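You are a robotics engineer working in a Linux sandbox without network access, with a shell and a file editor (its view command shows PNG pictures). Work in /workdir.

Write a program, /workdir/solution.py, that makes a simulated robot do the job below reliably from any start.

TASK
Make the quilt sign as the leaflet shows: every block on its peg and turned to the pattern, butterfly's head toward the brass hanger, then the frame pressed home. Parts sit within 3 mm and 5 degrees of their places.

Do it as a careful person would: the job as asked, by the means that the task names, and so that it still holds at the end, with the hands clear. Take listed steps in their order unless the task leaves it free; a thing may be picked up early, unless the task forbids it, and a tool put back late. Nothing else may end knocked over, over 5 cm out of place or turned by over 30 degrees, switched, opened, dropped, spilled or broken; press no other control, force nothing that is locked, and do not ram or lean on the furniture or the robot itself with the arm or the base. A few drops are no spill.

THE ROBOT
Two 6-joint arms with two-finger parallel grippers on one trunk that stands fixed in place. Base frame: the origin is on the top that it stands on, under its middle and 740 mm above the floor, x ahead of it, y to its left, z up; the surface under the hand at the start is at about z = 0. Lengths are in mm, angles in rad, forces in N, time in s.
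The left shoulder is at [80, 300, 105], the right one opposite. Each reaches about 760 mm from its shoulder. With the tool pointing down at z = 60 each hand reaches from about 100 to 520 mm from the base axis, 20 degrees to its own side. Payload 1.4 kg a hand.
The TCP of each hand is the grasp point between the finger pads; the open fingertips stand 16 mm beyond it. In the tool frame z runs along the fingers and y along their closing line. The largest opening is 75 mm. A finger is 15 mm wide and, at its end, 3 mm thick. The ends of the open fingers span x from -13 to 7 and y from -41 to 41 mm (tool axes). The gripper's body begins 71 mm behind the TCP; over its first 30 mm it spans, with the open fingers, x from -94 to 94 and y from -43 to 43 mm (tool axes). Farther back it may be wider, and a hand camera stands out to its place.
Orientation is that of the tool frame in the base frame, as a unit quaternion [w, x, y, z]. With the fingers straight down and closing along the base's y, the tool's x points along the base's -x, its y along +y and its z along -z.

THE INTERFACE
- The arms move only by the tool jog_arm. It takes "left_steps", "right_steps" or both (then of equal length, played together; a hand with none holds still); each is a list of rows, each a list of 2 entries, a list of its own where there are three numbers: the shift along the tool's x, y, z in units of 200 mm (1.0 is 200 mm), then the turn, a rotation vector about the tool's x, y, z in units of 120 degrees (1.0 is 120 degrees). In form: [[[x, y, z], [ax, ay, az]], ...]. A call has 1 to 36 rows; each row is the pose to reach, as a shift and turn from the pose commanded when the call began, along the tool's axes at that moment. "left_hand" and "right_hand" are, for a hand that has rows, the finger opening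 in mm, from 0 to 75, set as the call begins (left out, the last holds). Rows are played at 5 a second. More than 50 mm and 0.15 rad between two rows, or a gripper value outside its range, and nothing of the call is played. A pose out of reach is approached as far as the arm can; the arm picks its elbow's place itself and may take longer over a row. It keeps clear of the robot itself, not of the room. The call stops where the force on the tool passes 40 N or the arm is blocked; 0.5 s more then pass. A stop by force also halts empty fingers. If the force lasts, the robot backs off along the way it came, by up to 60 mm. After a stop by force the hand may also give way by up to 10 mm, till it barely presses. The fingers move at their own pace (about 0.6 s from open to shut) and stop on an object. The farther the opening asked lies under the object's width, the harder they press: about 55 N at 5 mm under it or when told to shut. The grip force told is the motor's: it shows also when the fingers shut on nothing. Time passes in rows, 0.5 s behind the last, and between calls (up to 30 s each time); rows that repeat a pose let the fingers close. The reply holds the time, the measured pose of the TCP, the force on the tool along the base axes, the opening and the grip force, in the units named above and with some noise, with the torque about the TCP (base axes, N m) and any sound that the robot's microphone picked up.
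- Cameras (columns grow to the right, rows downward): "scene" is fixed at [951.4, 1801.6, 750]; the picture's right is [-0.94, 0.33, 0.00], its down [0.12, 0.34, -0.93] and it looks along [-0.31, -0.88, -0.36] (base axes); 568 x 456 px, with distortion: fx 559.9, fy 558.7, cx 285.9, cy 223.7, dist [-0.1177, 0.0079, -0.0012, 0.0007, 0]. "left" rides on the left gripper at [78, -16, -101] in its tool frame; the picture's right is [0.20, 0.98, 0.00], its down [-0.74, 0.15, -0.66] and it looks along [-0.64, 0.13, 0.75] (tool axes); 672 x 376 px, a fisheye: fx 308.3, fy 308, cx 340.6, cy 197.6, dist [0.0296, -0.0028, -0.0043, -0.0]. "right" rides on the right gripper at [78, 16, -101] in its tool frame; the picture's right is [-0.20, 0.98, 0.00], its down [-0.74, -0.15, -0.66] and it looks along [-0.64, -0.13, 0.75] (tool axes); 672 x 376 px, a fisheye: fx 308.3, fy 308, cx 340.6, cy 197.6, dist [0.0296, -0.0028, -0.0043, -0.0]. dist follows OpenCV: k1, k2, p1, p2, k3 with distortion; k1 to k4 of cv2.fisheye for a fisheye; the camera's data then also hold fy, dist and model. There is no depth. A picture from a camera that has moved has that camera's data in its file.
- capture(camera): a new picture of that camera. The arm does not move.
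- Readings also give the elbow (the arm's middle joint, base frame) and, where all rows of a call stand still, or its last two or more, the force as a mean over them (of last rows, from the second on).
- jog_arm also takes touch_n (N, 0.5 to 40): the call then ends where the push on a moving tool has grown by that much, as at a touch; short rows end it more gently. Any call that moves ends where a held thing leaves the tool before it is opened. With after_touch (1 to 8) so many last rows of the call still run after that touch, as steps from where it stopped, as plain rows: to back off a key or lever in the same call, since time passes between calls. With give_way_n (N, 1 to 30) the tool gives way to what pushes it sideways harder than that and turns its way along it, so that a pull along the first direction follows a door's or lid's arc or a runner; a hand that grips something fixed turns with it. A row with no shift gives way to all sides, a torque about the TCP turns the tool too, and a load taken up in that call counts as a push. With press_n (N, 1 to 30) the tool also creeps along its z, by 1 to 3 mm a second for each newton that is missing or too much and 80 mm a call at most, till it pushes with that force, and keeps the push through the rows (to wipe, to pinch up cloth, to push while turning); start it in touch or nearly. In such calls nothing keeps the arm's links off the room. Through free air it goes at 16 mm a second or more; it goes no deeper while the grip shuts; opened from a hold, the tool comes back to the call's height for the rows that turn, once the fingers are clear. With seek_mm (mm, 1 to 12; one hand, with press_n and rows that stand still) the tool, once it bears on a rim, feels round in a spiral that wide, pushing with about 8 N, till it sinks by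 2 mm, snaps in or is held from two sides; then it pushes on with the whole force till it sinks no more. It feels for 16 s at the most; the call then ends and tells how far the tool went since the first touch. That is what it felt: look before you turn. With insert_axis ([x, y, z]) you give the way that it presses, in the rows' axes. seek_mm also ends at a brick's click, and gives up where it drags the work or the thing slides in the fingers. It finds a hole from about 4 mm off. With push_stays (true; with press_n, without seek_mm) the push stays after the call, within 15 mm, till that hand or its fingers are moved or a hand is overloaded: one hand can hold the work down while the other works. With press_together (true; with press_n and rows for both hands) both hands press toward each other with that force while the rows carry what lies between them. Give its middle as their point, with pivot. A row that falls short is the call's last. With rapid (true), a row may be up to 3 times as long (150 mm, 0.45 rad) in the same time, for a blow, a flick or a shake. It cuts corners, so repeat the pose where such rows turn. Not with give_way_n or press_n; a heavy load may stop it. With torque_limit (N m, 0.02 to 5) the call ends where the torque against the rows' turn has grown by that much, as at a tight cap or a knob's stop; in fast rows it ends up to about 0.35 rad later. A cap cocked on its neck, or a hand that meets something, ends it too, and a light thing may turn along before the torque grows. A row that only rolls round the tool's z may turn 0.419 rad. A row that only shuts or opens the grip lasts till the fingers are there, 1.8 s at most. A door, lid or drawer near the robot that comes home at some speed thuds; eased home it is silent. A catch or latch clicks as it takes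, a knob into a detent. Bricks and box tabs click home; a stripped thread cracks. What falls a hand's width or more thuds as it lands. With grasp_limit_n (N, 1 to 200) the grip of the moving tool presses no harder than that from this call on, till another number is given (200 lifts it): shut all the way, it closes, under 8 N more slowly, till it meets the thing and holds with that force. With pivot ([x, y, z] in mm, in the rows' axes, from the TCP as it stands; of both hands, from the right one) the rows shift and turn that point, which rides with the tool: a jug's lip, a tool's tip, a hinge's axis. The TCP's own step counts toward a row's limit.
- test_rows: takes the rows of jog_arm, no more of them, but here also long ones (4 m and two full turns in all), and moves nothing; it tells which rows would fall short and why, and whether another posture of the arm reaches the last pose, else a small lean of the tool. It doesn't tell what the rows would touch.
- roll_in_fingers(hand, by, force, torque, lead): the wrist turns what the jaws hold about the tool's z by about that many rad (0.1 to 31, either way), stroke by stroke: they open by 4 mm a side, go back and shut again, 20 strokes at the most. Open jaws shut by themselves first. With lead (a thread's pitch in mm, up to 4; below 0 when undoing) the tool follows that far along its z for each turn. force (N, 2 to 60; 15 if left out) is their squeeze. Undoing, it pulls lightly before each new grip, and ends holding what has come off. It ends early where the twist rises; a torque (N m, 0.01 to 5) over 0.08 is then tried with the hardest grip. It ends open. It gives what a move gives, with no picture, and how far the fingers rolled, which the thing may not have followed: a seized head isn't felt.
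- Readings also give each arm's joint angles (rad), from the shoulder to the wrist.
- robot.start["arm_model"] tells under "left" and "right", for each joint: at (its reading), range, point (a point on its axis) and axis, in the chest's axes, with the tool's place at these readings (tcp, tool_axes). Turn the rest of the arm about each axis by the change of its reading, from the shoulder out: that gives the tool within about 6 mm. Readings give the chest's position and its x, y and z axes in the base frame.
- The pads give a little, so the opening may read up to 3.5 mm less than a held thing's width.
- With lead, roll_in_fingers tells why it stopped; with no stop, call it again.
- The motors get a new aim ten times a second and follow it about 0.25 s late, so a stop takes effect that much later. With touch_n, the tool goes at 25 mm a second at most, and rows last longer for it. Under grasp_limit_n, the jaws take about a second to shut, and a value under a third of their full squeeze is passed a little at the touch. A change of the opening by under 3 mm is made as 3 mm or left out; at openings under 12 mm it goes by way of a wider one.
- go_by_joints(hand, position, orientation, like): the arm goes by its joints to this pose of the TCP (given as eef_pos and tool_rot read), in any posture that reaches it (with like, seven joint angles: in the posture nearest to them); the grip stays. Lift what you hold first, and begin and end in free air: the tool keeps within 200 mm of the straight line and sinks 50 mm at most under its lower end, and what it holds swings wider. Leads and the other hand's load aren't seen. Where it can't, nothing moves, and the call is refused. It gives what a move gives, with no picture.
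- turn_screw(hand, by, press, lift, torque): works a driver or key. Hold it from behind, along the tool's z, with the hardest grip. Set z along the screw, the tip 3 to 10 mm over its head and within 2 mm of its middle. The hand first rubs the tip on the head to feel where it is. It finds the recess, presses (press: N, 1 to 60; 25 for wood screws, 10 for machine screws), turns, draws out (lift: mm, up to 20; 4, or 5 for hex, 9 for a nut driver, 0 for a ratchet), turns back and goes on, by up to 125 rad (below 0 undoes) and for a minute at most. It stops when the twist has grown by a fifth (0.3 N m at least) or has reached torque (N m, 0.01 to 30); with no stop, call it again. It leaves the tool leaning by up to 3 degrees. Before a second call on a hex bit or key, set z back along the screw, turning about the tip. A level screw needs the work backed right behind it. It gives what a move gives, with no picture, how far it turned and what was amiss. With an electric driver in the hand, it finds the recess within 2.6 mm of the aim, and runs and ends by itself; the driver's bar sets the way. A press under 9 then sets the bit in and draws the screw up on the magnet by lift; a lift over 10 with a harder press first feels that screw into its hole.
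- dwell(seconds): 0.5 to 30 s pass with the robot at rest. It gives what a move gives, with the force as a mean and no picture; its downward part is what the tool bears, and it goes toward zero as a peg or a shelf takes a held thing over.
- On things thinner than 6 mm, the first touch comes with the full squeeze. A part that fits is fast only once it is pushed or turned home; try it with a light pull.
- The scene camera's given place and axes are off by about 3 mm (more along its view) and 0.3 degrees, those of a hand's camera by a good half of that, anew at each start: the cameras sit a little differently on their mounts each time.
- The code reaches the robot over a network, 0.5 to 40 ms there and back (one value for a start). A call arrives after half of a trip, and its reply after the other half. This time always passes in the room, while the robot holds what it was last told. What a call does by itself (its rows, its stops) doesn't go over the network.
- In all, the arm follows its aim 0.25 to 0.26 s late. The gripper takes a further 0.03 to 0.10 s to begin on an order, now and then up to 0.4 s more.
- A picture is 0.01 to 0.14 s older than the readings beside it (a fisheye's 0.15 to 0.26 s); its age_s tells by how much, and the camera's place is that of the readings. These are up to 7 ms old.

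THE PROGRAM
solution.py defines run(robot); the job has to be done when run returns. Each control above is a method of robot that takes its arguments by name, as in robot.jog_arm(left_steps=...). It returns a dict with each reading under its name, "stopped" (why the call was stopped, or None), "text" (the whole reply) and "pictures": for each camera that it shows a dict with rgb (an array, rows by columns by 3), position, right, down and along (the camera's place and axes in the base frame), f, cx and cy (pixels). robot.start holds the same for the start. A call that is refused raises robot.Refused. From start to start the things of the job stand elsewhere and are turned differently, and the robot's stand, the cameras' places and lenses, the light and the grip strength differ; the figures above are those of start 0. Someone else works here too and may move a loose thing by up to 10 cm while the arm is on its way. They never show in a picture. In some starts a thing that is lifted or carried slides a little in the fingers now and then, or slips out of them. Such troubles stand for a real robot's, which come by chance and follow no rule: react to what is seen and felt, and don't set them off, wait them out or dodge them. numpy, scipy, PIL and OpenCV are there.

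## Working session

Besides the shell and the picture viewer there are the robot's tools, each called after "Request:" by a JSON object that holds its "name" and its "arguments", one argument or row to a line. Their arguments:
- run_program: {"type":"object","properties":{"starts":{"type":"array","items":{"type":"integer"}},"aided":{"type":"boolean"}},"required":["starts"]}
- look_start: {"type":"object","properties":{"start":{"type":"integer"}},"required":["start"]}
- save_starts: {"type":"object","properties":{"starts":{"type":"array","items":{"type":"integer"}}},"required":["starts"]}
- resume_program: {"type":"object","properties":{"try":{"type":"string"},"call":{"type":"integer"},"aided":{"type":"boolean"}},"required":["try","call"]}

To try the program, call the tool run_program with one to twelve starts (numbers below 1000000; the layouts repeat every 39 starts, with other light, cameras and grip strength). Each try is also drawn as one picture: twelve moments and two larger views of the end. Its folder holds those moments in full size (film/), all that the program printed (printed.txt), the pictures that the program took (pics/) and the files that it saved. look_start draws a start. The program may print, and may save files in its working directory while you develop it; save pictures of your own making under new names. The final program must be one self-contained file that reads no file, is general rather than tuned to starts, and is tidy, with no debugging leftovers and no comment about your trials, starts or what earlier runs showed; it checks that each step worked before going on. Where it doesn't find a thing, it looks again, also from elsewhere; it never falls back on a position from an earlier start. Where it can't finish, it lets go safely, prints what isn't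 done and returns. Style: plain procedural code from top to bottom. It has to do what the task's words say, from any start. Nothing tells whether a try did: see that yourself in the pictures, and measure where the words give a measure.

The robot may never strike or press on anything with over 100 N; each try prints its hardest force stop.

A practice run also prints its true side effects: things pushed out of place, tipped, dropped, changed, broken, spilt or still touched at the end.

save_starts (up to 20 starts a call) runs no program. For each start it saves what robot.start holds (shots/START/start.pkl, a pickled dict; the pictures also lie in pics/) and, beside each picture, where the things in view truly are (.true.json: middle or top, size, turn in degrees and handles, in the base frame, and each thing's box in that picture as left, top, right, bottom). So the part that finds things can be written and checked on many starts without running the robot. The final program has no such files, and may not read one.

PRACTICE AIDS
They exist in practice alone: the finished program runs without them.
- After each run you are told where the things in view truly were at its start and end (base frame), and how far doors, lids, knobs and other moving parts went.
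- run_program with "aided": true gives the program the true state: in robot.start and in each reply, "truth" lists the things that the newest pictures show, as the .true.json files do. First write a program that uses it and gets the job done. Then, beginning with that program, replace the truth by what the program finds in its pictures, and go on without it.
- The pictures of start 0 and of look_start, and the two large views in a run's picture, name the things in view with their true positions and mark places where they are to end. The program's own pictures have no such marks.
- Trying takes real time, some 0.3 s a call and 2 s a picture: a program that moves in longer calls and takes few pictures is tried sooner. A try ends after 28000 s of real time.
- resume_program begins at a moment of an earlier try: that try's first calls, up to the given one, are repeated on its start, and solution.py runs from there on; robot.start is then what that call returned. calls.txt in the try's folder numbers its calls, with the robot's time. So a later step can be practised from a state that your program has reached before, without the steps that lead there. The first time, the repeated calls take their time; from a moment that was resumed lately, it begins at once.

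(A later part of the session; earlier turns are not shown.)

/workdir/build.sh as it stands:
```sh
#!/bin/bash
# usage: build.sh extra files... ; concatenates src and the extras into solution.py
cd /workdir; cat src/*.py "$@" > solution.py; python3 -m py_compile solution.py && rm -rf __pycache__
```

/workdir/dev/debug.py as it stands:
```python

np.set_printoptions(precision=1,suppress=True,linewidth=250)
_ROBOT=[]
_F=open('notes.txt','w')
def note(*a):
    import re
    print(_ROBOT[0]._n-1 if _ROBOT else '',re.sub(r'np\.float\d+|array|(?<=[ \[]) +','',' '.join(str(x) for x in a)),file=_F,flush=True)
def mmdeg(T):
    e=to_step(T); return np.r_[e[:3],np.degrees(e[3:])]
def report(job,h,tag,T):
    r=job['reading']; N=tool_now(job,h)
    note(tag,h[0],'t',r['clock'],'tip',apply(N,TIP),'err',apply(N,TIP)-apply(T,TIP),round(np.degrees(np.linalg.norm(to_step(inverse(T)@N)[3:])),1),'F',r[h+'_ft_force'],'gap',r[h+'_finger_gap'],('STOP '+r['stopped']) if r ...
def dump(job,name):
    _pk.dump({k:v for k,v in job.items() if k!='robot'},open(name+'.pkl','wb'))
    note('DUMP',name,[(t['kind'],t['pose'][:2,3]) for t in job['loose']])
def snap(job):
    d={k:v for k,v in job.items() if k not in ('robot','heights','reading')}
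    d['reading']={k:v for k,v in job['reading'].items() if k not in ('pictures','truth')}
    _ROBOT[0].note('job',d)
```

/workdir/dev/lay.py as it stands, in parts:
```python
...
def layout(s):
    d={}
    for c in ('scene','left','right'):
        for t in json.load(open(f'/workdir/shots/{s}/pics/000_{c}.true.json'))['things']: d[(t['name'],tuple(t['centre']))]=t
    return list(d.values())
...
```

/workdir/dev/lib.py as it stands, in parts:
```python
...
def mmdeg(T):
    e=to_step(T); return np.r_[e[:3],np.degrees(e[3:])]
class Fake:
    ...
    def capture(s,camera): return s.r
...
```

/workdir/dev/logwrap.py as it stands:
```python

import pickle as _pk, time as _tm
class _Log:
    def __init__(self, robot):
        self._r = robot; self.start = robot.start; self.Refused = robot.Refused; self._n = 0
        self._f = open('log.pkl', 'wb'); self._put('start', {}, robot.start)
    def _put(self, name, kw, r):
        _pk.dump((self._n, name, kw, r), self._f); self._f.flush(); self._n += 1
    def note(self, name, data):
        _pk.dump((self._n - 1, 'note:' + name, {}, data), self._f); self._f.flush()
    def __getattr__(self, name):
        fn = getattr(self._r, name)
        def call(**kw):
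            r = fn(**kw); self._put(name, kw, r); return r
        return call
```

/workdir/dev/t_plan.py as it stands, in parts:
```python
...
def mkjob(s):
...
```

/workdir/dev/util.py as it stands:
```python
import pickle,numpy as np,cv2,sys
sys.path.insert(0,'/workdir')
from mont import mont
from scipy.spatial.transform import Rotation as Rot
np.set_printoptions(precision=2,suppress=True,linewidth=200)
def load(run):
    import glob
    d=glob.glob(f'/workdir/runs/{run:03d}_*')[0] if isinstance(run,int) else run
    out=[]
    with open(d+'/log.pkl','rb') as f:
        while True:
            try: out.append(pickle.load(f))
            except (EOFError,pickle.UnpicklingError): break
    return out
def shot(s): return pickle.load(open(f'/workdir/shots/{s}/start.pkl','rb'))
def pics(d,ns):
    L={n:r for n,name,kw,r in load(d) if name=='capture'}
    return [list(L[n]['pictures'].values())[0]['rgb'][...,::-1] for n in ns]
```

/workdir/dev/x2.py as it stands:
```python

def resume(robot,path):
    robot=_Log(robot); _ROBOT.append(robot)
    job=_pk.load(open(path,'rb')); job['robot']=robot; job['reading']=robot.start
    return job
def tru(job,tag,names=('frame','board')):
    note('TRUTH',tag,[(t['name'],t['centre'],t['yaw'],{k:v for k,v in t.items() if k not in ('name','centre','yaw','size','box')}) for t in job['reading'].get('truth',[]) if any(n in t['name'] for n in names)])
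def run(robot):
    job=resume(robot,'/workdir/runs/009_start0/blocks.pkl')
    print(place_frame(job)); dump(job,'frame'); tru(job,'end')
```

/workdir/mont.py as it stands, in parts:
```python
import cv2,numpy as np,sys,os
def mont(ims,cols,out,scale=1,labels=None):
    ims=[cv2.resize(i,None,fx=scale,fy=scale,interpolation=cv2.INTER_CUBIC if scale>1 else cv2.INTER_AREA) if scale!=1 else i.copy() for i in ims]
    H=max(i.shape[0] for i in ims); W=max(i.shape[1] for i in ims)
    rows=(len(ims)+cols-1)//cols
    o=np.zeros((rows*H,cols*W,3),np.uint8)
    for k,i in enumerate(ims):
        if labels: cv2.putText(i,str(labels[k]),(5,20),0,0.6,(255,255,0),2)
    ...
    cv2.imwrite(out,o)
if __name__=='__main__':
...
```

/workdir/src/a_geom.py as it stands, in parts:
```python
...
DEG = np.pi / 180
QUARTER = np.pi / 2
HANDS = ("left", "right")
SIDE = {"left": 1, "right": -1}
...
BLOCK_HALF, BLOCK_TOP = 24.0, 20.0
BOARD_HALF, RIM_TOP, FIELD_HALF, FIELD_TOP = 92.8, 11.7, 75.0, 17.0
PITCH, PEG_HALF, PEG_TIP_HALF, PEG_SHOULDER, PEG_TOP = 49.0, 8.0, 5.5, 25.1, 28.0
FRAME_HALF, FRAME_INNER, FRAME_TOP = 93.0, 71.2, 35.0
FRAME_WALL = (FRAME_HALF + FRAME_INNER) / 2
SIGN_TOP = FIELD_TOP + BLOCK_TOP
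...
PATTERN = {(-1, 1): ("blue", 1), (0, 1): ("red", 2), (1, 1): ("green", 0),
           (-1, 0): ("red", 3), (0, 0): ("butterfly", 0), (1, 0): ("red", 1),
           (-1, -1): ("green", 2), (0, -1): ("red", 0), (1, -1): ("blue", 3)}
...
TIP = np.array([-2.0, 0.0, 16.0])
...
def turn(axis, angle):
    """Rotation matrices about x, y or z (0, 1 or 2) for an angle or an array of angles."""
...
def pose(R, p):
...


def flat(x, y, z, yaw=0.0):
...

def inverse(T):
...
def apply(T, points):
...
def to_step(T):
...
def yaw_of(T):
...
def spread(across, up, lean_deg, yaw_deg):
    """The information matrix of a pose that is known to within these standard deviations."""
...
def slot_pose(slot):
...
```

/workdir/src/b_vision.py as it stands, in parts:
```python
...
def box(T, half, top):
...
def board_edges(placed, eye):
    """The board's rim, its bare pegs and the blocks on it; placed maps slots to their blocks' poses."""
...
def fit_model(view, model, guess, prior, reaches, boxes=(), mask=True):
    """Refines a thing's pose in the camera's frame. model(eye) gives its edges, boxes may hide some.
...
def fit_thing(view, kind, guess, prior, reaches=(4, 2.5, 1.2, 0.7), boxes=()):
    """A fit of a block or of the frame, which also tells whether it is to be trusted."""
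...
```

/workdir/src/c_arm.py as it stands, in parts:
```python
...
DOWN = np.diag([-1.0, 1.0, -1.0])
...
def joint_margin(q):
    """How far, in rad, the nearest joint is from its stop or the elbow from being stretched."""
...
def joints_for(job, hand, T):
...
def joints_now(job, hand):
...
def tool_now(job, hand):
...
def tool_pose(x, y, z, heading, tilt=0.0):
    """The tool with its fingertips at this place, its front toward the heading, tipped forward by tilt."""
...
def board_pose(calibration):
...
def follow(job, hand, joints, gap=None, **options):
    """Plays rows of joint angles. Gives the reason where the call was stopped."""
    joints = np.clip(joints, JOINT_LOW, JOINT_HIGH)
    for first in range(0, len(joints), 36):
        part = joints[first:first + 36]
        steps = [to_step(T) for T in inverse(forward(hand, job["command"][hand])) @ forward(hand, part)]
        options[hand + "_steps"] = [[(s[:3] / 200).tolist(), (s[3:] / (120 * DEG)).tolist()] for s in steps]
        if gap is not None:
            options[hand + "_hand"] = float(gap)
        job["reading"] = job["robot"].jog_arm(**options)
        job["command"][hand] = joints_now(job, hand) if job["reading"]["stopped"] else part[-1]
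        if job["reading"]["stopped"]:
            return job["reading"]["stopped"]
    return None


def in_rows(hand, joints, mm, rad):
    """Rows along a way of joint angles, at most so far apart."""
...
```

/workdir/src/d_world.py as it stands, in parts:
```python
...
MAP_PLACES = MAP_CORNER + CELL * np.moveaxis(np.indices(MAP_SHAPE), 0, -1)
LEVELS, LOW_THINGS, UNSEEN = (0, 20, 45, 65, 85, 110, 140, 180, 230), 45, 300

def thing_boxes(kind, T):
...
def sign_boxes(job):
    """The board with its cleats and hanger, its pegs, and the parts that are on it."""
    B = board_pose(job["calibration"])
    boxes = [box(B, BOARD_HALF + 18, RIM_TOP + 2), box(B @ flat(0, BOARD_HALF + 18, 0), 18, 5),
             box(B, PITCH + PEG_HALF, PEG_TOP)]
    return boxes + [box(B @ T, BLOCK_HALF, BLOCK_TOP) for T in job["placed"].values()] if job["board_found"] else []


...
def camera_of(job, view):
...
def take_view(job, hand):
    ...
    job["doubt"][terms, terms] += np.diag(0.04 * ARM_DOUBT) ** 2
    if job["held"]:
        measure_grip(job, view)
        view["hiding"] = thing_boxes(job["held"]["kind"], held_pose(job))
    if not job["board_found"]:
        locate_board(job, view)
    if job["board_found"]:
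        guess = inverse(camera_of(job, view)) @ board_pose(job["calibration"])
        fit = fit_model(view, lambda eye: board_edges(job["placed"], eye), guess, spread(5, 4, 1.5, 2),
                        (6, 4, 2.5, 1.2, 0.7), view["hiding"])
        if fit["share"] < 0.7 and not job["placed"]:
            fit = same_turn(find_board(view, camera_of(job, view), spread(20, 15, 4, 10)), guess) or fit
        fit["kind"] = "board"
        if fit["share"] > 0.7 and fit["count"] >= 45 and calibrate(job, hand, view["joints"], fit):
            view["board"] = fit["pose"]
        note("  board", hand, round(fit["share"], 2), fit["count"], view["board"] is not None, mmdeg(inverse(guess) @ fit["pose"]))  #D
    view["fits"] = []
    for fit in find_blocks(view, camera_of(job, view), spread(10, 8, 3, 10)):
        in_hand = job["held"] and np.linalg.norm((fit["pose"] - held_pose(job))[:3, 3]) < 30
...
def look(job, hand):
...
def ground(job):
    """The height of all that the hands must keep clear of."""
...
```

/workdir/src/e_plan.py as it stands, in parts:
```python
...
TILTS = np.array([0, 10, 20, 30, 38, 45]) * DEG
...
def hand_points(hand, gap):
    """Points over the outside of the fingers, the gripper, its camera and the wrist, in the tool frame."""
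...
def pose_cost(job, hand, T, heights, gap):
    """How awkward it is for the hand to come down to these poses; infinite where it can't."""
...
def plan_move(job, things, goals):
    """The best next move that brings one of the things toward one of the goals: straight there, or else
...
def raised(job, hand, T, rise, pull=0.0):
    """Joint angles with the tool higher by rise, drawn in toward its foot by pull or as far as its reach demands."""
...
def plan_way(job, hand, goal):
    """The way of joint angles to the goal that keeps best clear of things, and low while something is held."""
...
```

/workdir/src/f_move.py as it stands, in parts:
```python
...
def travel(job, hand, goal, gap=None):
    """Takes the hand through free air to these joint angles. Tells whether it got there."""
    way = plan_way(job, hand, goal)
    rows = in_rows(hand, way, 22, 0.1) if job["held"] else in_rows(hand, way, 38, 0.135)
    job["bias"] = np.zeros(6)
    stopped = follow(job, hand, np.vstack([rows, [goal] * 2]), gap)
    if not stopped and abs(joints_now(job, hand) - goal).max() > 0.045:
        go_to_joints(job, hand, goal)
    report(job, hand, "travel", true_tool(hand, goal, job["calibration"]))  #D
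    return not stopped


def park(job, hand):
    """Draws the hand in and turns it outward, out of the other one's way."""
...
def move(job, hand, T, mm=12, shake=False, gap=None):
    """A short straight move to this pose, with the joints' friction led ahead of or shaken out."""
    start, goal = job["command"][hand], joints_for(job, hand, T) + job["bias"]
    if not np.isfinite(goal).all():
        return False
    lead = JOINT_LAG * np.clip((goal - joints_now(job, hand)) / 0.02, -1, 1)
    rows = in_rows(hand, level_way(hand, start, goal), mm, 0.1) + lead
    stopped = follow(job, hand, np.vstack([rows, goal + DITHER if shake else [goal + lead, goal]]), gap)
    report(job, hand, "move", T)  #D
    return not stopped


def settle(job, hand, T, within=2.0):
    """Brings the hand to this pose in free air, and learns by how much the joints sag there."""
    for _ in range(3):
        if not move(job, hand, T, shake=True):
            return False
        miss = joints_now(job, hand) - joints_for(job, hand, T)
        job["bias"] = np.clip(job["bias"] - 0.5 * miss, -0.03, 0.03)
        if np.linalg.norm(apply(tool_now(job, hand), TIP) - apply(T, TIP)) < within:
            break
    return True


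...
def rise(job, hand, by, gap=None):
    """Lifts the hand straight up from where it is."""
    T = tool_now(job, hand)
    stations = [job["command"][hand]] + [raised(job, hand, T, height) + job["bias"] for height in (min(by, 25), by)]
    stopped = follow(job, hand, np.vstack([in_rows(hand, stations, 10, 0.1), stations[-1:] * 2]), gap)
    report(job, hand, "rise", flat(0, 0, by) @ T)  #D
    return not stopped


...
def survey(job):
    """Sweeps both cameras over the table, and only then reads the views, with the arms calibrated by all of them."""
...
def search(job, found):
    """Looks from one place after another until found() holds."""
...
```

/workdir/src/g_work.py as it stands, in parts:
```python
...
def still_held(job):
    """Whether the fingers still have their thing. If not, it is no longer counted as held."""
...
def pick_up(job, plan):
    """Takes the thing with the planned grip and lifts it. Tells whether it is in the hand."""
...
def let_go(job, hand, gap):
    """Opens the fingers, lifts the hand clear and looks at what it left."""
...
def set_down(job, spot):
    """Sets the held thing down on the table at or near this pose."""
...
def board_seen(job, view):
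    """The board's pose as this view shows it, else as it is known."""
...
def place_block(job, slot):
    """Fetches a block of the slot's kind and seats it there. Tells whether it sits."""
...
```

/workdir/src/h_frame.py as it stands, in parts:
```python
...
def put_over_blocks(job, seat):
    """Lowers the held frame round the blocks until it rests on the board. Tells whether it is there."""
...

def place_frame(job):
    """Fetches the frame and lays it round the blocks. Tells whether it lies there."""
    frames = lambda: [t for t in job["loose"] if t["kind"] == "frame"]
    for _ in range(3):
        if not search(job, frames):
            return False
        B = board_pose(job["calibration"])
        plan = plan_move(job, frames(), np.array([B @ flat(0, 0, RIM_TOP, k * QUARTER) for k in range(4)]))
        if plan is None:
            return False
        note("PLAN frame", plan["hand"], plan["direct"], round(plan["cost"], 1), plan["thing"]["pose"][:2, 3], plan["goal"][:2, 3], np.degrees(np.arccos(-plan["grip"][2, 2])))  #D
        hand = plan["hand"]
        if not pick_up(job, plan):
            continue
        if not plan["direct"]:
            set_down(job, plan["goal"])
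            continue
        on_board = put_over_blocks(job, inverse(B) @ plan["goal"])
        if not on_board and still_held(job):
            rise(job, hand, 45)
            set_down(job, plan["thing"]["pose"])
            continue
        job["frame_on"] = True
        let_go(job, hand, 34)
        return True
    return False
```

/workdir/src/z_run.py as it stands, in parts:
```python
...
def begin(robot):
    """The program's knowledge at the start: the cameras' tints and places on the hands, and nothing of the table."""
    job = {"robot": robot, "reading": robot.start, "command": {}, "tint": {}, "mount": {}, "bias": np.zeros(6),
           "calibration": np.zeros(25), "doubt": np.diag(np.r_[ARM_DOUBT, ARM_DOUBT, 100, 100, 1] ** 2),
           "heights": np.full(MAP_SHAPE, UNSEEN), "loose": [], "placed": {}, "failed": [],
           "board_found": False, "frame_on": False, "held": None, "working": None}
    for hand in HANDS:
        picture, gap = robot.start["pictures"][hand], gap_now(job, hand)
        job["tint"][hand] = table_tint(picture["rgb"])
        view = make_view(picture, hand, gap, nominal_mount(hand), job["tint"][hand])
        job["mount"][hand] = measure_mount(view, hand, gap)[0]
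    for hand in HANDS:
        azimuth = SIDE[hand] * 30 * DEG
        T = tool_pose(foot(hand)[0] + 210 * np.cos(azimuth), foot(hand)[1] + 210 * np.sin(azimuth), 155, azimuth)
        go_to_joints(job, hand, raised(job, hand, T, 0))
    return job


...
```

View /workdir/v/a.png

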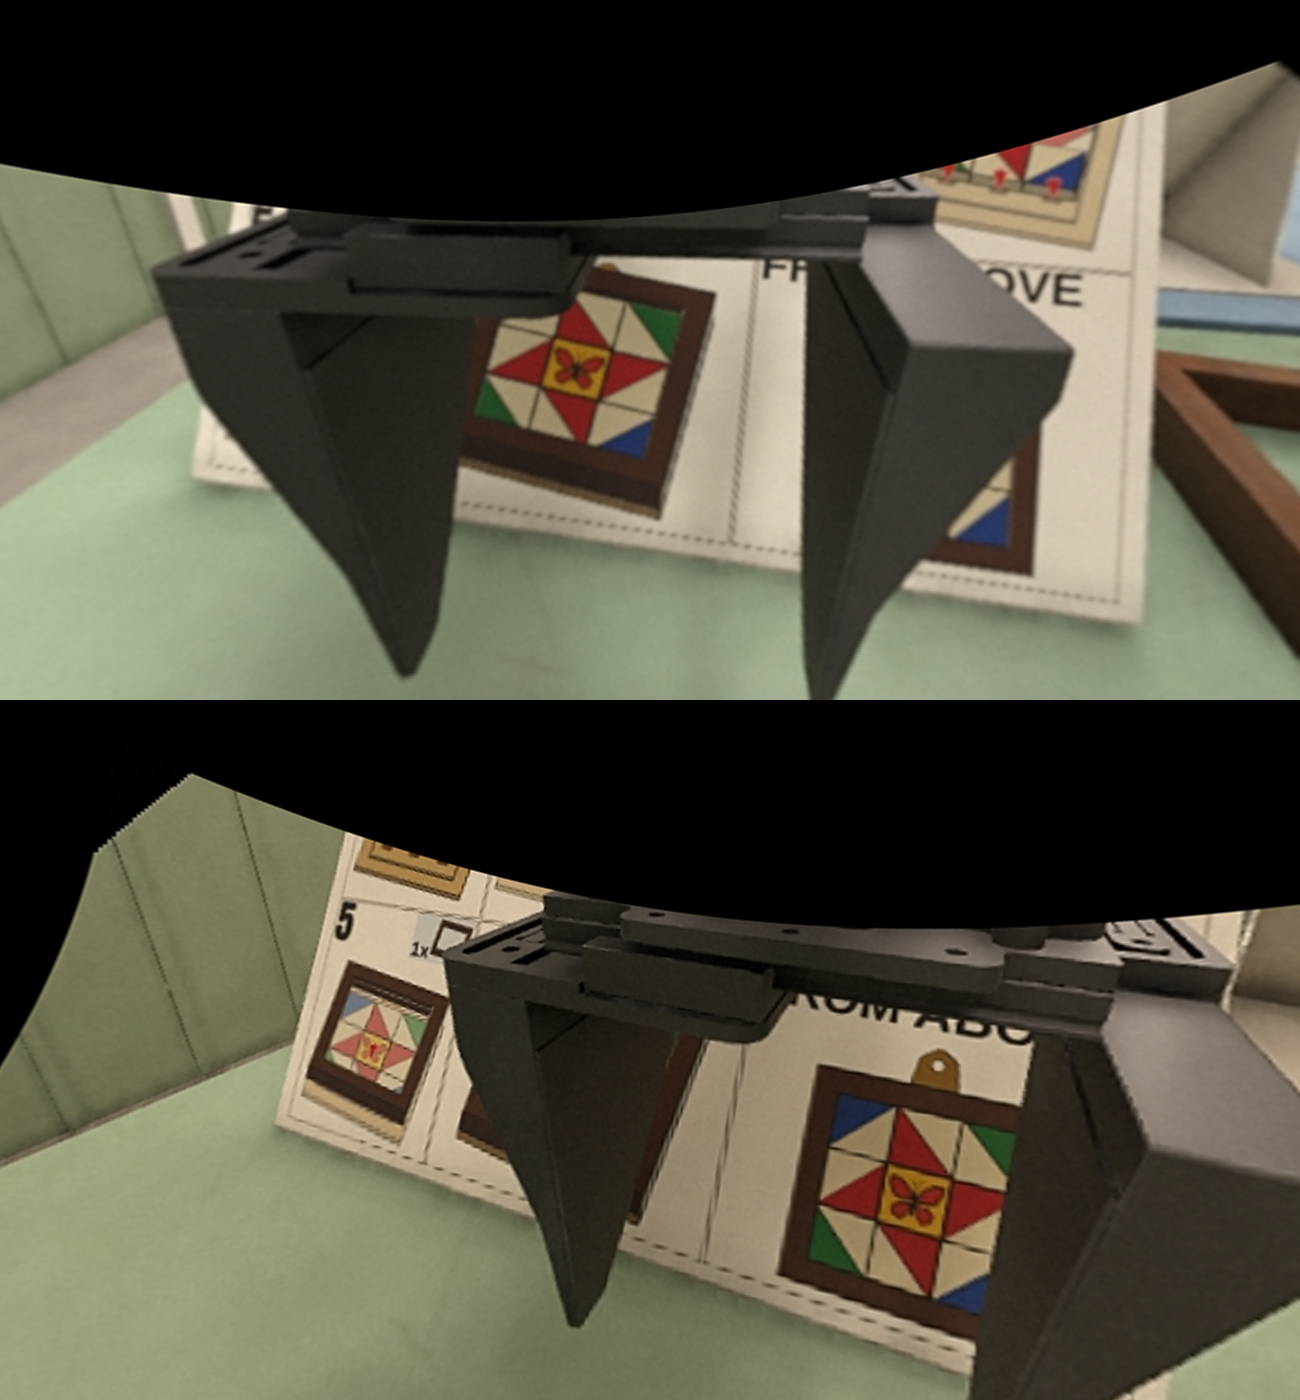

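```bash
cd /workdir && cat > dev/x3.py <<'E'

def run(robot):
    job=resume(robot,'/workdir/runs/010_start0/frame.pkl')
    B=board_pose(job['calibration']); job['bias']*=0
    def cap(tag,hand='right'):
        r=job['robot'].capture(camera=hand); snap(job); job['reading']['truth']=r.get('truth',[]); tru(job,tag,('frame',))
    def extra():
        note([l for l in job['reading']['text'].split('\n') if not l.startswith(('clock','left_','right_','chest','right joints','left joints'))])
    head=yaw_of(tool_now(job,'right')@pose(DOWN,np.zeros(3)))
    T={'right':tool_pose(*apply(B,[FRAME_WALL,0,48]),head),'left':tool_pose(*apply(B,[-FRAME_WALL,0,48]),head+np.pi)}
    for hand in ('right','left'):
        travel(job,hand,raised(job,hand,T[hand],25),0); extra()
        settle(job,hand,flat(0,0,5)@T[hand]); job['bias']*=0
    cap('before')
    for d in (8,16,24,32,40,48,0):
        for hand in ('right','left'):
            move(job,hand,flat(0,0,-d)@T[hand],5); extra()
        cap(d)
    for hand in ('right','left'): move(job,hand,flat(0,0,25)@T[hand]); extra()
    cap('after')
    park(job,'right')
    for tilt,r,z in ((45,470,190),(60,500,220),(70,520,200)):
        az=np.arctan2(160-300,792-60)
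        travel(job,'left',raised(job,'left',tool_pose(60+r*np.cos(az),300+r*np.sin(az),z,az,tilt*DEG),0),75); cap('leaf','left')
E
./build.sh dev/logwrap.py dev/debug.py dev/x2.py dev/x3.py
```

```text
(no output)
```

Request:
{"name": "resume_program", "arguments": {
  "try": "010_start0",
  "call": 293,
  "aided": true
}}

```text
start 0: the program ran to its end; ended at 703 s after 38 calls; force stops 0; side effects: none; picture: runs/012_start0/film.png
truly, at the start (base frame, mm): blue quilt block middle [269.0, 356.0, 10.0], turned -164.0 degrees; red quilt block middle [396.0, 350.0, 10.0], turned 106.0 degrees; green quilt block middle [601.0, 285.0, 10.0], turned -148.0 degrees; red quilt block middle [85.0, 94.0, 10.0], turned -2.0 degrees; butterfly block middle [455.0, 459.0, 10.0], turned 55.0 degrees; red quilt block middle [364.0, -226.0, 10.0], turned 65.0 degrees; green quilt block middle [174.0, -35.0, 10.0], turned -100.0 degrees; red quilt block middle [475.0, 305.0, 10.0], turned -60.0 degrees; blue quilt block middle [430.0, 192.0, 10.0], turned 26.0 degrees; quilt sign frame middle [472.0, -86.0, 17.0], turned -142.0 degrees; red enamel paint can middle [304.0, -346.0, 37.0], turned -136.0 degrees; quilt sign board middle [298.0, 127.0, 14.0], turned -135.0 degrees; blue enamel paint can middle [223.0, -400.0, 37.0], turned -148.0 degrees; green enamel paint can middle [173.0, -484.0, 37.0], turned -119.0 degrees; daisy spinner leaflet middle [743.0, -319.0, 133.0], turned 45.0 degrees; quilt sign leaflet middle [792.0, 160.0, 133.0], turned -140.0 degrees
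truly, at the end (base frame, mm): blue quilt block middle [217.0, 138.0, 27.0], turned 135.0 degrees; red quilt block middle [321.0, 104.0, 27.0], turned 46.0 degrees; green quilt block middle [286.0, 207.0, 27.0], turned 45.0 degrees; red quilt block middle [252.0, 104.0, 27.0], turned -44.0 degrees; butterfly block middle [287.0, 138.0, 27.0], turned -135.0 degrees; red quilt block middle [252.0, 173.0, 27.0], turned -135.0 degrees; green quilt block middle [287.0, 69.0, 27.0], turned -135.0 degrees; red quilt block middle [321.0, 173.0, 27.0], turned 135.0 degrees; blue quilt block middle [355.0, 138.0, 27.0], turned -44.0 degrees; quilt sign frame middle [286.0, 138.0, 30.0], turned -135.0 degrees; blue enamel paint can middle [223.0, -400.0, 37.0], turned -148.0 degrees; red enamel paint can middle [304.0, -346.0, 37.0], turned -136.0 degrees; green enamel paint can middle [173.0, -484.0, 37.0], turned -119.0 degrees; quilt sign leaflet middle [792.0, 160.0, 133.0], turned -140.0 degrees; clay pot middle [297.0, -693.0, 55.0], turned 45.0 degrees; quilt sign board middle [298.0, 127.0, 14.0], turned -135.0 degrees
```

```bash
cd /workdir && grep -v '\[\]$' runs/012_start0/notes.txt | cut -c1-230; cd dev; python3 - <<'E'
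from util import *
L=load('/workdir/runs/012_start0'); ns=[n for n,name,kw,r in L if name=='capture']
mont([i[::-1,::-1] for i in pics('/workdir/runs/012_start0',ns[-4:])],2,'/workdir/v/a.png',1.4,ns[-4:])
E
```

```text
0  way cost 0.3
1 travel r t 649.2 tip [227.9 78. 72.2] err [0.7 -1.6 -0.8] 0.6 F [1.6, 3.4, 1.8] gap 0.0 
2 move r t 653.0 tip [227.8 79.2 48.7] err [0.5 -0.4 -4.3] 0.4 F [-0.6, -0.2, -0.5] gap 0.0 
3 move r t 656.5 tip [226.5 78.1 49.6] err [-0.8 -1.5 -3.4] 0.6 F [0.6, 1.4, -0.2] gap 0.0 
4 move r t 660.0 tip [226.1 80.8 54.7] err [-1.2 1.2 1.7] 0.1 F [1.6, 2.3, 0.3] gap 0.0 
4  way cost 2.1
5 travel l t 663.4 tip [339. 196.3 75.8] err [-4.3 0.4 2.8] 0.9 F [-2.6, 0.7, -1.2] gap 0.0 
6 move l t 667.1 tip [343.7 195.3 51.9] err [0.4 -0.6 -1.1] 0.2 F [-0.6, -0.2, 0.3] gap 0.0 
7 TRUTH before [('quilt sign frame', [286.0, 138.0, 31.0], -135.0, {'tilt': 0, 'foot_top_z': [13.0, 48.0]})]
8 move r t 668.8 tip [226.9 80.4 47.3] err [-0.4 0.8 7.3] 0.6 F [1.0, 3.0, 2.8] gap 0.0 
9 move l t 670.3 tip [343.9 195.2 46.7] err [0.6 -0.6 6.7] 0.3 F [2.5, -2.1, 4.3] gap 0.0 ['heard: snap']
9 ['heard: snap']
10 TRUTH 8 [('quilt sign frame', [286.0, 138.0, 30.0], -135.0, {'tilt': 0, 'foot_top_z': [12.0, 47.0]})]
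11 move r t 671.7 tip [227.3 80.6 46.5] err [0. 1. 14.5] 1.1 F [-0.7, 0.2, 6.0] gap 0.0 
12 move l t 673.0 tip [343.8 195.2 46.3] err [0.5 -0.6 14.3] 0.7 F [-1.4, -0.9, 7.6] gap 0.0 
13 TRUTH 16 [('quilt sign frame', [286.0, 138.0, 30.0], -135.0, {'tilt': 0, 'foot_top_z': [12.0, 47.0]})]
14 move r t 674.3 tip [227.6 80.2 45.6] err [0.4 0.6 21.6] 1.5 F [0.8, 2.5, 10.0] gap 0.0 
15 move l t 675.6 tip [344.3 195.1 46.4] err [1. -0.8 22.4] 1.2 F [2.6, -2.5, 15.0] gap 0.0 
16 TRUTH 24 [('quilt sign frame', [286.0, 138.0, 29.0], -135.0, {'tilt': 0, 'foot_top_z': [12.0, 47.0]})]
17 move r t 677.0 tip [227.4 80.2 44.9] err [0.1 0.6 28.9] 2.2 F [-0.6, 4.0, 13.1] gap 0.0 
18 move l t 678.3 tip [344.2 195.1 46. ] err [0.9 -0.7 30. ] 1.3 F [1.0, -1.9, 17.5] gap 0.0 
19 TRUTH 32 [('quilt sign frame', [286.0, 138.0, 29.0], -135.0, {'tilt': 0, 'foot_top_z': [12.0, 47.0]})]
20 move r t 679.6 tip [227. 80.8 44.6] err [-0.3 1.2 36.6] 2.8 F [-1.3, 0.3, 13.2] gap 0.0 
21 move l t 680.9 tip [343.6 195.3 45.8] err [0.4 -0.5 37.8] 1.5 F [1.9, -1.0, 24.1] gap 0.0 
22 TRUTH 40 [('quilt sign frame', [286.0, 138.0, 29.0], -135.0, {'tilt': 0, 'foot_top_z': [12.0, 47.0]})]
23 move r t 682.2 tip [227.1 80.7 43.9] err [-0.2 1.1 43.9] 3.0 F [-3.1, -3.1, 16.5] gap 0.0 
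24 move l t 683.5 tip [343.6 195.7 45.5] err [0.3 -0.1 45.5] 2.3 F [-0.7, -1.5, 26.5] gap 0.0 
25 TRUTH 48 [('quilt sign frame', [286.0, 138.0, 29.0], -135.0, {'tilt': 0, 'foot_top_z': [12.0, 47.0]})]
26 move r t 686.5 tip [227. 82.3 51.4] err [-0.3 2.7 3.4] 0.7 F [0.6, 1.7, 1.3] gap 0.0 
27 move l t 689.4 tip [345.7 194.7 50.4] err [2.4 -1.1 2.4] 0.9 F [-1.4, -0.2, 0.4] gap 0.0 
28 TRUTH 0 [('quilt sign frame', [286.0, 138.0, 30.0], -135.0, {'tilt': 0, 'foot_top_z': [12.0, 47.0]})]
29 move r t 690.9 tip [226.7 79.5 73.2] err [-0.6 -0.1 0.2] 0.2 F [-1.7, -2.4, -1.8] gap 0.0 
30 move l t 692.4 tip [343.4 195.7 71.3] err [0.1 -0.1 -1.7] 0.3 F [-0.4, 0.9, -0.2] gap 0.0 
31 TRUTH after [('quilt sign frame', [286.0, 138.0, 30.0], -135.0, {'tilt': 0, 'foot_top_z': [12.0, 47.0]})]
31  way cost 54.1
32 travel r t 697.8 tip [238.2 -400.6 138.9] err [5. -0.6 -1.1] 0.8 F [2.1, -0.8, 1.2] gap 75.0 
32  way cost 1.4
33 travel l t 700.4 tip [521.8 210.9 185. ] err [0.1 -0.8 -5. ] 1.4 F [2.8, -1.4, 1.1] gap 75.0 
34 TRUTH leaf [('quilt sign frame', [286.0, 138.0, 30.0], -135.0, {'tilt': 0, 'foot_top_z': [12.0, 47.0]})]
34  way cost 0.4
35 travel l t 701.7 tip [553.2 204.7 214.9] err [2.1 -1.4 -5.1] 1.2 F [3.9, -1.3, 0.9] gap 75.0 
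36 TRUTH leaf [('quilt sign frame', [286.0, 138.0, 30.0], -135.0, {'tilt': 0, 'foot_top_z': [12.0, 47.0]})]
36  way cost 0.3
37 travel l t 703.1 tip [571.9 201.1 193.2] err [1.1 -1.3 -6.8] 1.3 F [3.7, -0.7, 0.6] gap 75.0 
38 TRUTH leaf [('quilt sign frame', [286.0, 138.0, 30.0], -135.0, {'tilt': 0, 'foot_top_z': [12.0, 47.0]})]
```

View /workdir/v/a.png

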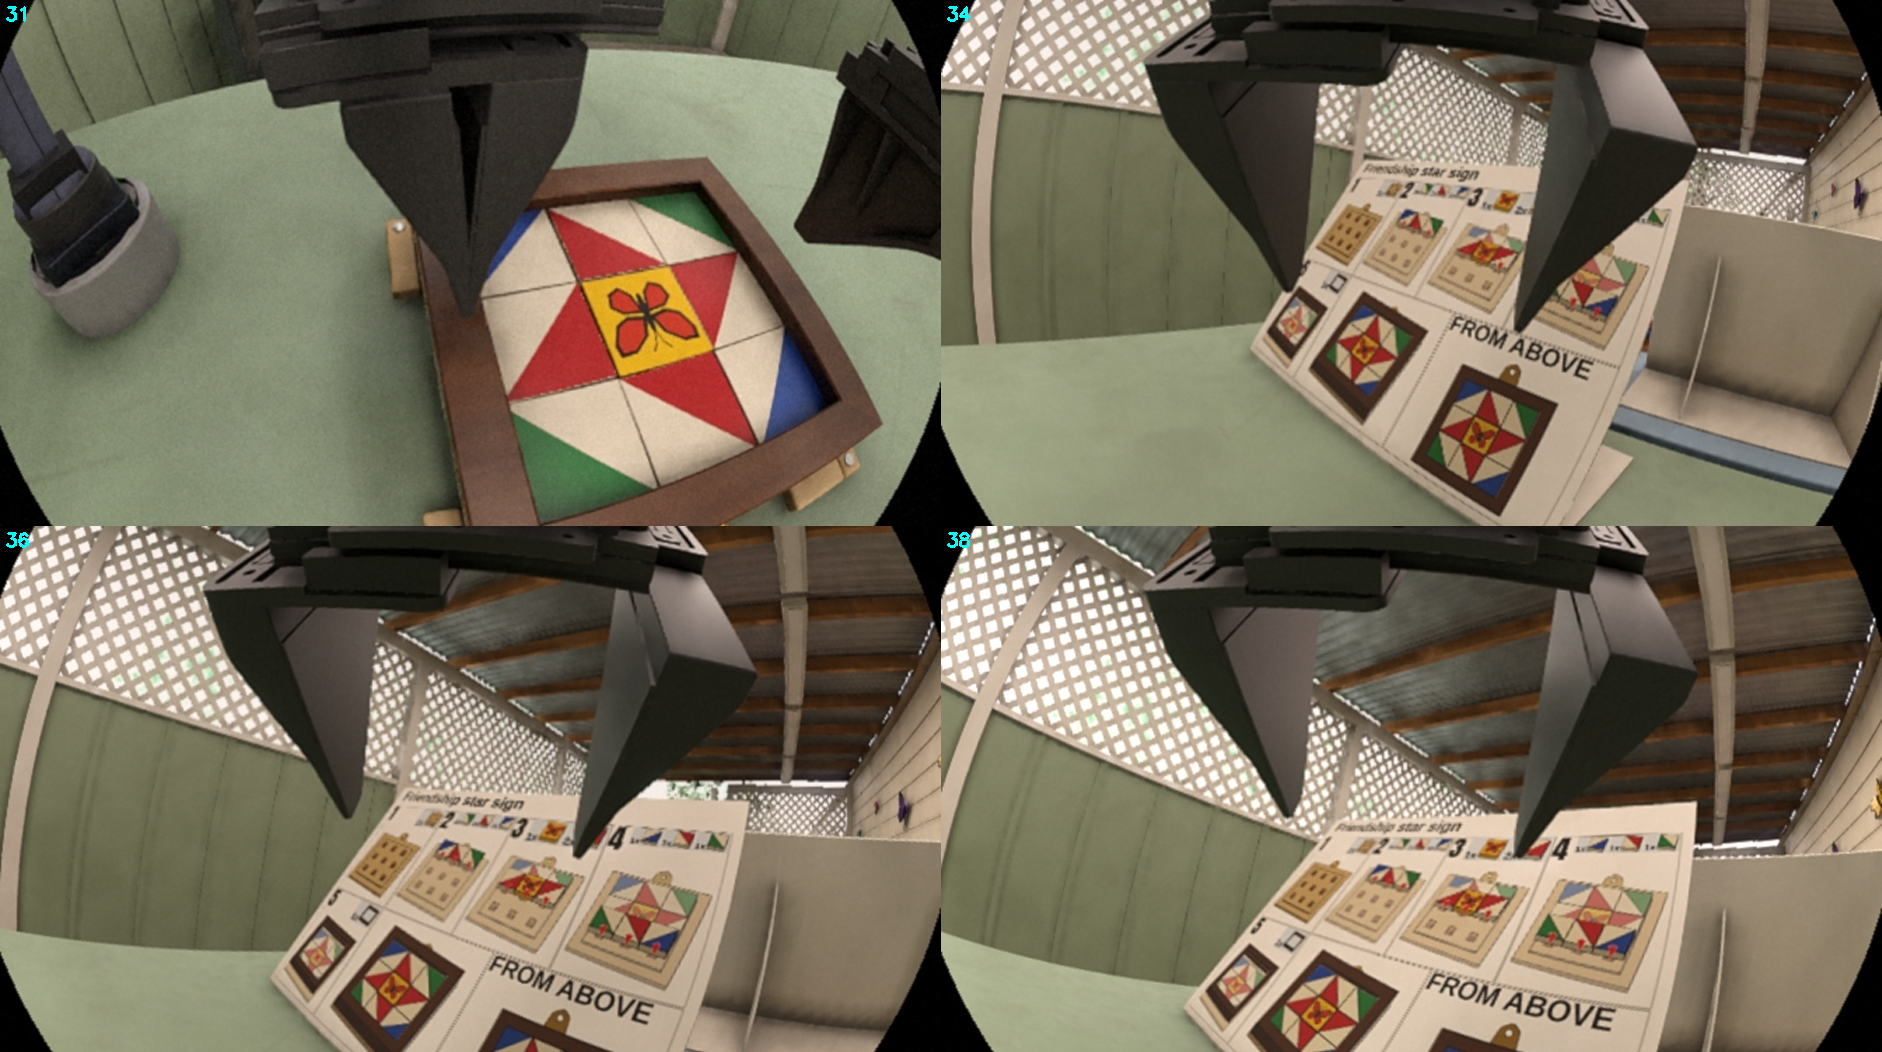

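```bash
cd /workdir/dev && cat t_plan.py; python3 - <<'E'
from lay import *
for s in range(39):
    t=[t for t in layout(s) if 'board' in t['name']]
    if t:
        t=t[0]; c=apply(flat(*t['centre'],t['yaw']*DEG),[0,-16,0]); print(s,c[:2].round(),t['yaw'],end=' | ')
E
```

```text
from lay import *
import lib,time
lib.note=lambda *a:None
def mkjob(s):
    job=dict(calibration=np.zeros(25),board_found=True,placed={},loose=[],held=None,frame_on=False,failed=[]); H=np.zeros(MAP_SHAPE,np.float32); ok=False
    for t in layout(s):
        T=flat(t['centre'][0],t['centre'][1],0,t['yaw']*DEG); n=t['name']
        if 'block' in n or 'frame' in n: job['loose'].append(dict(kind='frame' if 'frame' in n else n.split()[0],pose=T,moves=0))
        elif 'board' in n: B=T@flat(0,-16,0); job['calibration'][22:]=[B[0,3],B[1,3],yaw_of(B)]; ok=True
        else: H=np.maximum(H,draw_boxes([box(T,np.array(t['size'][:2])/2,t['size'][2]+15)],0))
    if not ok: job['calibration'][22:]=[357,208,-135*DEG]
    H=np.maximum(H,draw_boxes([box(flat(0,0,0),45,300),box(flat(60,300,0),45,300),box(flat(60,-300,0),45,300)],0))
    job['heights']=H; return job
if __name__=='__main__':
  for s in map(int,sys.argv[1:]):
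    job=mkjob(s); o=[]; t0=time.time(); B=board_pose(job['calibration'])
    for slot in list(PATTERN)+['frame']:
        kind='frame' if slot=='frame' else PATTERN[slot][0]
        goals=np.array([B@flat(0,0,RIM_TOP,k*QUARTER) for k in range(4)] if slot=='frame' else [B@slot_pose(slot)])
        for it in range(4):
            th=[t for t in job['loose'] if t['kind']==kind]
            if not th: o.append('none'); break
            p=plan_move(job,th,goals)
            if p is None: o.append('FAIL'); break
            tilt=np.degrees(np.arccos(-p['grip'][2,2]))
            o.append(f"{'F:' if slot=='frame' else ''}{p['hand'][0]}{tilt:.0f}{'' if p['direct'] else '>'}({p['cost']:.0f})"+(f"a{abs(apply(p['grip'],TIP)[:2]).min():.0f}" if slot=='frame' else ''))
            if p['direct']: forget(job,p['thing']); break
            p['thing']['pose']=p['goal']; p['thing']['moves']+=1
        if slot!='frame': job['placed'][slot]=slot_pose(slot)
    print(s,' '.join(o),f'{time.time()-t0:.0f}s',flush=True)
0 [287. 138.] -135.0 | 1 [287. 138.] -135.0 | 2 [287. 138.] -135.0 | 3 [357. 208.] -135.0 | 4 [ 305. -100.] -90.0 | 5 [ 305. -100.] -90.0 | 6 [305.  -0.] -90.0 | 8 [ 305. -150.] -90.0 | 9 [ 305. -100.] -90.0 | 10 [305. 200.] -90.0 | 11 [ 305. -100.] -90.0 | 12 [305. -50.] -90.0 | 13 [305. -50.] -90.0 | 14 [ 305. -100.] -90.0 | 15 [ 305. -100.] -90.0 | 16 [ 305. -100.] -90.0 | 18 [287. 138.] -135.0 | 19 [255.  50.] -90.0 | 20 [255.  -0.] -90.0 | 21 [287. 138.] -135.0 | 22 [ 305. -100.] -90.0 | 24 [287. 208.] -135.0 | 25 [287. 138.] -135.0 | 26 [ 305. -100.] -90.0 | 27 [287. 138.] -135.0 | 28 [287. 208.] -135.0 | 29 [305. 100.] -90.0 | 30 [305.  -0.] -90.0 | 31 [287. 138.] -135.0 | 32 [305.  -0.] -90.0 | 33 [357. 208.] -135.0 | 34 [287. 138.] -135.0 | 35 [287. 138.] -135.0 | 36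 [287. 138.] -135.0 | 37 [ 305. -150.] -90.0 | 38 [287. 208.] -135.0 | 
```

```bash
cd /workdir && python3 - <<'E'
p='src/c_arm.py'; s=open(p).read()
s=s.replace('''        job["command"][hand] = joints_now(job, hand) if job["reading"]["stopped"] else part[-1]
''','''        job["snapped"] |= job["frame_on"] and "snap" in job["reading"]["text"]
        job["command"][hand] = joints_now(job, hand) if job["reading"]["stopped"] else part[-1]
''')
open(p,'w').write(s)

p='src/d_world.py'; s=open(p).read()
s=s.replace('''    return boxes + [box(B @ T, BLOCK_HALF, BLOCK_TOP) for T in job["placed"].values()] if job["board_found"] else []
''','''    boxes += [box(B @ T, BLOCK_HALF, BLOCK_TOP) for T in job["placed"].values()]
    boxes += thing_boxes("frame", B @ FRAME_SEAT) if job["frame_on"] else []
    return boxes if job["board_found"] else []
''')
s=s.replace('''        fit = fit_model(view, lambda eye: board_edges(job["placed"], eye), guess, spread(5, 4, 1.5, 2),
                        (6, 4, 2.5, 1.2, 0.7), view["hiding"])
''','''        hiding = view["hiding"] or (thing_boxes("frame", guess @ FRAME_SEAT) if job["frame_on"] else [])
        fit = fit_model(view, lambda eye: board_edges(job["placed"], eye), guess, spread(5, 4, 1.5, 2),
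                        (6, 4, 2.5, 1.2, 0.7), hiding)
''')
s=s.replace('''LEVELS, LOW_THINGS''','''FRAME_SEAT = flat(0, 0, RIM_TOP)
LEVELS, LOW_THINGS''')
open(p,'w').write(s)

p='src/f_move.py'; s=open(p).read()
s=s.replace('''    """Takes the hand through free air to these joint angles. Tells whether it got there."""
    way = plan_way(job, hand, goal)
    rows = in_rows(hand, way, 22, 0.1) if job["held"] else in_rows(hand, way, 38, 0.135)
    job["bias"] = np.zeros(6)
''','''    """Takes the hand through free air to these joint angles. Tells whether it got there."""
    way = plan_way(job, hand, goal)
    rows = in_rows(hand, way, 22, 0.1) if job["held"] else in_rows(hand, way, 38, 0.135)
    job["bias"][hand] = np.zeros(6)
''')
s=s.replace('joints_for(job, hand, T) + job["bias"]','joints_for(job, hand, T) + job["bias"][hand]')
s=s.replace('job["bias"] = np.clip(job["bias"] - 0.5 * miss, -0.03, 0.03)','job["bias"][hand] = np.clip(job["bias"][hand] - (0.9 if off > 4 else 0.5) * miss, -0.04, 0.04)')
s=s.replace('''        miss = joints_now(job, hand) - joints_for(job, hand, T)
''','''        miss = joints_now(job, hand) - joints_for(job, hand, T)
        off = np.linalg.norm(apply(tool_now(job, hand), TIP) - apply(T, TIP))
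''')
s=s.replace('''        if np.linalg.norm(apply(tool_now(job, hand), TIP) - apply(T, TIP)) < within:''','''        if off < within:''')
s=s.replace('''    T = tool_now(job, hand)
    stations = [job["command"][hand]] + [raised(job, hand, T, height) + job["bias"] for height in (min(by, 25), by)]
''','''    T = tool_now(job, hand)
    stations = [job["command"][hand]] + [raised(job, hand, T, height) + job["bias"][hand] for height in (min(by, 25), by)]
''')
open(p,'w').write(s)

p='src/h_frame.py'; s=open(p).read()
a=s.index("def place_frame")
s=s[:a]+'''def frame_miss(job, view):
    """The frame's pose as seen from its seat on the board, as a shift and a turn; None where it isn't seen there."""
    seat = inverse(camera_of(job, view)) @ board_seen(job, view) @ FRAME_SEAT
    blocks = [box(seat @ inverse(FRAME_SEAT), PITCH + BLOCK_HALF - 4, SIGN_TOP - 2)]
    fits = [fit_thing(view, "frame", seat @ flat(0, 0, z), spread(3, 5, 2, 2), (5, 2.5, 1.2, 0.7), blocks) for z in (1, 7)]
    fit = max(fits, key=lambda f: f["share"])
    note("  frame", round(fit["share"], 2), fit["count"], mmdeg(inverse(seat) @ fit["pose"]))  #D
    return to_step(inverse(seat) @ fit["pose"]) if fit["good"] else None


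def plan_press(job):
    """A pose for each hand with its shut fingertips on the frame, opposite one another and each on its own side."""
    B, heights, best = board_pose(job["calibration"]), ground(job), (np.inf, None)
    headings, tilts = (a.ravel() for a in np.meshgrid(np.arange(0, 360, 15) * DEG, TILTS[:5]))
    for skew in range(-45, 46, 15):
        across = turn(2, skew * DEG)[:, 1]
        spot = across * FRAME_WALL / abs(across @ B[:3, :3]).max()
        total, poses = abs(skew) / 30, {}
        for hand in HANDS:
            T = tool_pose(*(B[:3, 3] + SIDE[hand] * spot + [0, 0, RIM_TOP + FRAME_TOP]), headings, tilts)
            points = T[:, None, :3, 3] + np.einsum("kij,nj->kni", T[:, :3, :3], hand_points(hand, 0))
            room = SIDE[hand] * (points - B[:3, 3]) @ across
            cost = pose_cost(job, hand, flat(0, 0, 6) @ T, heights, 0) + np.clip(25 - room.min(1), 0, None) / 6 + 8 * tilts ** 2
            cost += np.where(joint_margin(joints_for(job, hand, flat(0, 0, -70) @ T)) > 0, 0, 10)
            total, poses[hand] = total + cost.min(), T[cost.argmin()]
        best = min(best, (total, poses), key=lambda option: option[0])
    note("PRESS", round(best[0], 1), [(apply(T, TIP), np.degrees(np.arccos(-T[2, 2]))) for T in best[1].values()])  #D
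    return best[1]


def press_frame(job):
    """Pushes the frame straight down with both hands, harder step by step, until it snaps home."""
    poses, depth, push = plan_press(job), dict.fromkeys(HANDS, 0), dict.fromkeys(HANDS, 0)
    if poses is None:
        return
    hands = sorted(HANDS, key=lambda h: h != job["working"])
    for hand in hands:
        travel(job, hand, raised(job, hand, poses[hand], 30), 0)
        look(job, hand)
    tips_off = lambda hand: np.hypot(*(apply(tool_now(job, hand), TIP) - apply(poses[hand], TIP))[:2])
    if all(settle(job, hand, flat(0, 0, 10) @ poses[hand], 3) and tips_off(hand) < 5 for hand in hands):
        while not job["snapped"]:
            hand = min(hands, key=lambda h: push[h] + depth[h] / 10)
            depth[hand] += 8
            if push[hand] > 28 or depth[hand] > 90 or not move(job, hand, flat(0, 0, -depth[hand]) @ poses[hand], 5):
                break
            push[hand] = job["reading"][hand + "_ft_force"][2]
            if tips_off(hand) > 8:
                break
    for hand in hands:
        move(job, hand, flat(0, 0, 22) @ poses[hand])
    park(job, hands[1])
    rise(job, hands[0], 40, 75)


def lay_frame(job):
    """Fetches the frame and lays it round the blocks. Tells whether it lies there."""
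    frames = lambda: [t for t in job["loose"] if t["kind"] == "frame"]
    for _ in range(8):
        if not search(job, frames):
            return False
        B = board_pose(job["calibration"])
        plan = plan_move(job, frames(), np.array([B @ FRAME_SEAT @ flat(0, 0, 0, k * QUARTER) for k in range(4)]))
        if plan is None:
            return False
        note("PLAN frame", plan["hand"], plan["direct"], round(plan["cost"], 1), plan["thing"]["pose"][:2, 3], plan["goal"][:2, 3], np.degrees(np.arccos(-plan["grip"][2, 2])))  #D
        hand = plan["hand"]
        if not pick_up(job, plan):
            continue
        if not plan["direct"]:
            set_down(job, plan["goal"])
            continue
        on_board = put_over_blocks(job, inverse(B) @ plan["goal"])
        if not on_board and still_held(job):
            rise(job, hand, 45)
            set_down(job, plan["thing"]["pose"])
            continue
        job["frame_on"] = True
        miss = frame_miss(job, let_go(job, hand, 36))
        if miss is not None and np.hypot(*miss[:2]) < 4 and miss[2] < 8:
            return True
        job["frame_on"] = False
    return False
'''
open(p,'w').write(s)

p='src/z_run.py'; s=open(p).read()
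s=s.replace('''"mount": {}, "bias": np.zeros(6),''','''"mount": {}, "bias": dict.fromkeys(HANDS, np.zeros(6)),''')
s=s.replace('''"frame_on": False,''','''"frame_on": False, "snapped": False,''')
a=s.index("def run(")
s=s[:a]+'''def make_sign(job):
    """Works through the leaflet's steps. Gives what could not be done, or None."""
    survey(job)
    dump(job, "survey")  #D
    if not search(job, lambda: job["board_found"]):
        return "the board and its hanger were not found"
    for slot, (kind, _) in PATTERN.items():
        if not place_block(job, slot):
            return f"the {kind} block of row {2 - slot[1]}, column {2 + slot[0]} and all steps after it"
    dump(job, "blocks")  #D
    if not lay_frame(job):
        return "the frame is not on the sign"
    dump(job, "frame")  #D
    for _ in range(3):
        if not job["snapped"]:
            press_frame(job)
    frame_miss(job, look(job, job["working"]))
    return None if job["snapped"] else "the frame did not snap home"


def run(robot):
    robot = _Log(robot)  #D
    _ROBOT.append(robot)  #D
    job = begin(robot)
    undone = make_sign(job)
    park(job, job["working"])
    print("Not done: " + undone + "." if undone else "The quilt sign is made.")
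'''
open(p,'w').write(s)
p='dev/debug.py'; s=open(p).read()
s=s.replace("[l for l in r['text'].split('\\n') if 'sound' in l or 'heard' in l] or ''","[l[:170] for l in r['text'].split('\\n') if l and not l.startswith(('clock','left_','right_','chest','right joints','left joints'))] or ''")
open(p,'w').write(s)
E
cd dev; cat > t_press.py <<'E'
from t_plan import *
import lib
for s in (0,3,4,6,8,10,12,19,20,24,29):
    job=mkjob(s); job['loose']=[]; job['frame_on']=True; job['placed']={k:slot_pose(k) for k in PATTERN}
    lib.note=lambda *a:print(s,*a)
    P=plan_press(job); print('   ',[round(np.degrees(yaw_of(T@pose(DOWN,np.zeros(3))))) for T in P.values()])
E
python3 t_press.py; cd ..; ./build.sh dev/logwrap.py dev/debug.py
```

```text
0 PRESS 0.1 [(array([286.69, 254.42,  46.7 ]), np.float64(0.0)), (array([286.69,  22.21,  46.7 ]), np.float64(0.0))]
    [-15, 30]
3 PRESS 1.0 [(array([356.69, 324.42,  46.7 ]), np.float64(0.0)), (array([356.69,  92.21,  46.7 ]), np.float64(19.999999999999993))]
    [0, 60]
4 PRESS 1.4 [(array([257.6, -17.9,  46.7]), np.float64(0.0)), (array([ 352.4, -182.1,   46.7]), np.float64(0.0))]
    [30, 30]
6 PRESS 1.3 [(array([352.4,  82.1,  46.7]), np.float64(0.0)), (array([257.6, -82.1,  46.7]), np.float64(0.0))]
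    [-30, -30]
8 PRESS 1.4 [(array([257.6, -67.9,  46.7]), np.float64(0.0)), (array([ 352.4, -232.1,   46.7]), np.float64(0.0))]
    [-150, 30]
10 PRESS 1.8 [(array([387.1, 282.1,  46.7]), np.float64(0.0)), (array([222.9, 117.9,  46.7]), np.float64(10.000000000000012))]
    [-30, 75]
12 PRESS 1.3 [(array([257.6,  32.1,  46.7]), np.float64(0.0)), (array([ 352.4, -132.1,   46.7]), np.float64(0.0))]
    [30, 30]
19 PRESS 1.4 [(array([207.6, 132.1,  46.7]), np.float64(0.0)), (array([302.4, -32.1,  46.7]), np.float64(0.0))]
    [30, 30]
20 PRESS 1.4 [(array([207.6,  82.1,  46.7]), np.float64(0.0)), (array([302.4, -82.1,  46.7]), np.float64(0.0))]
    [30, 30]
24 PRESS 0.3 [(array([286.69, 324.42,  46.7 ]), np.float64(0.0)), (array([286.69,  92.21,  46.7 ]), np.float64(10.000000000000012))]
    [0, 60]
29 PRESS 1.4 [(array([352.4, 182.1,  46.7]), np.float64(0.0)), (array([257.6,  17.9,  46.7]), np.float64(0.0))]
    [-30, -30]
```

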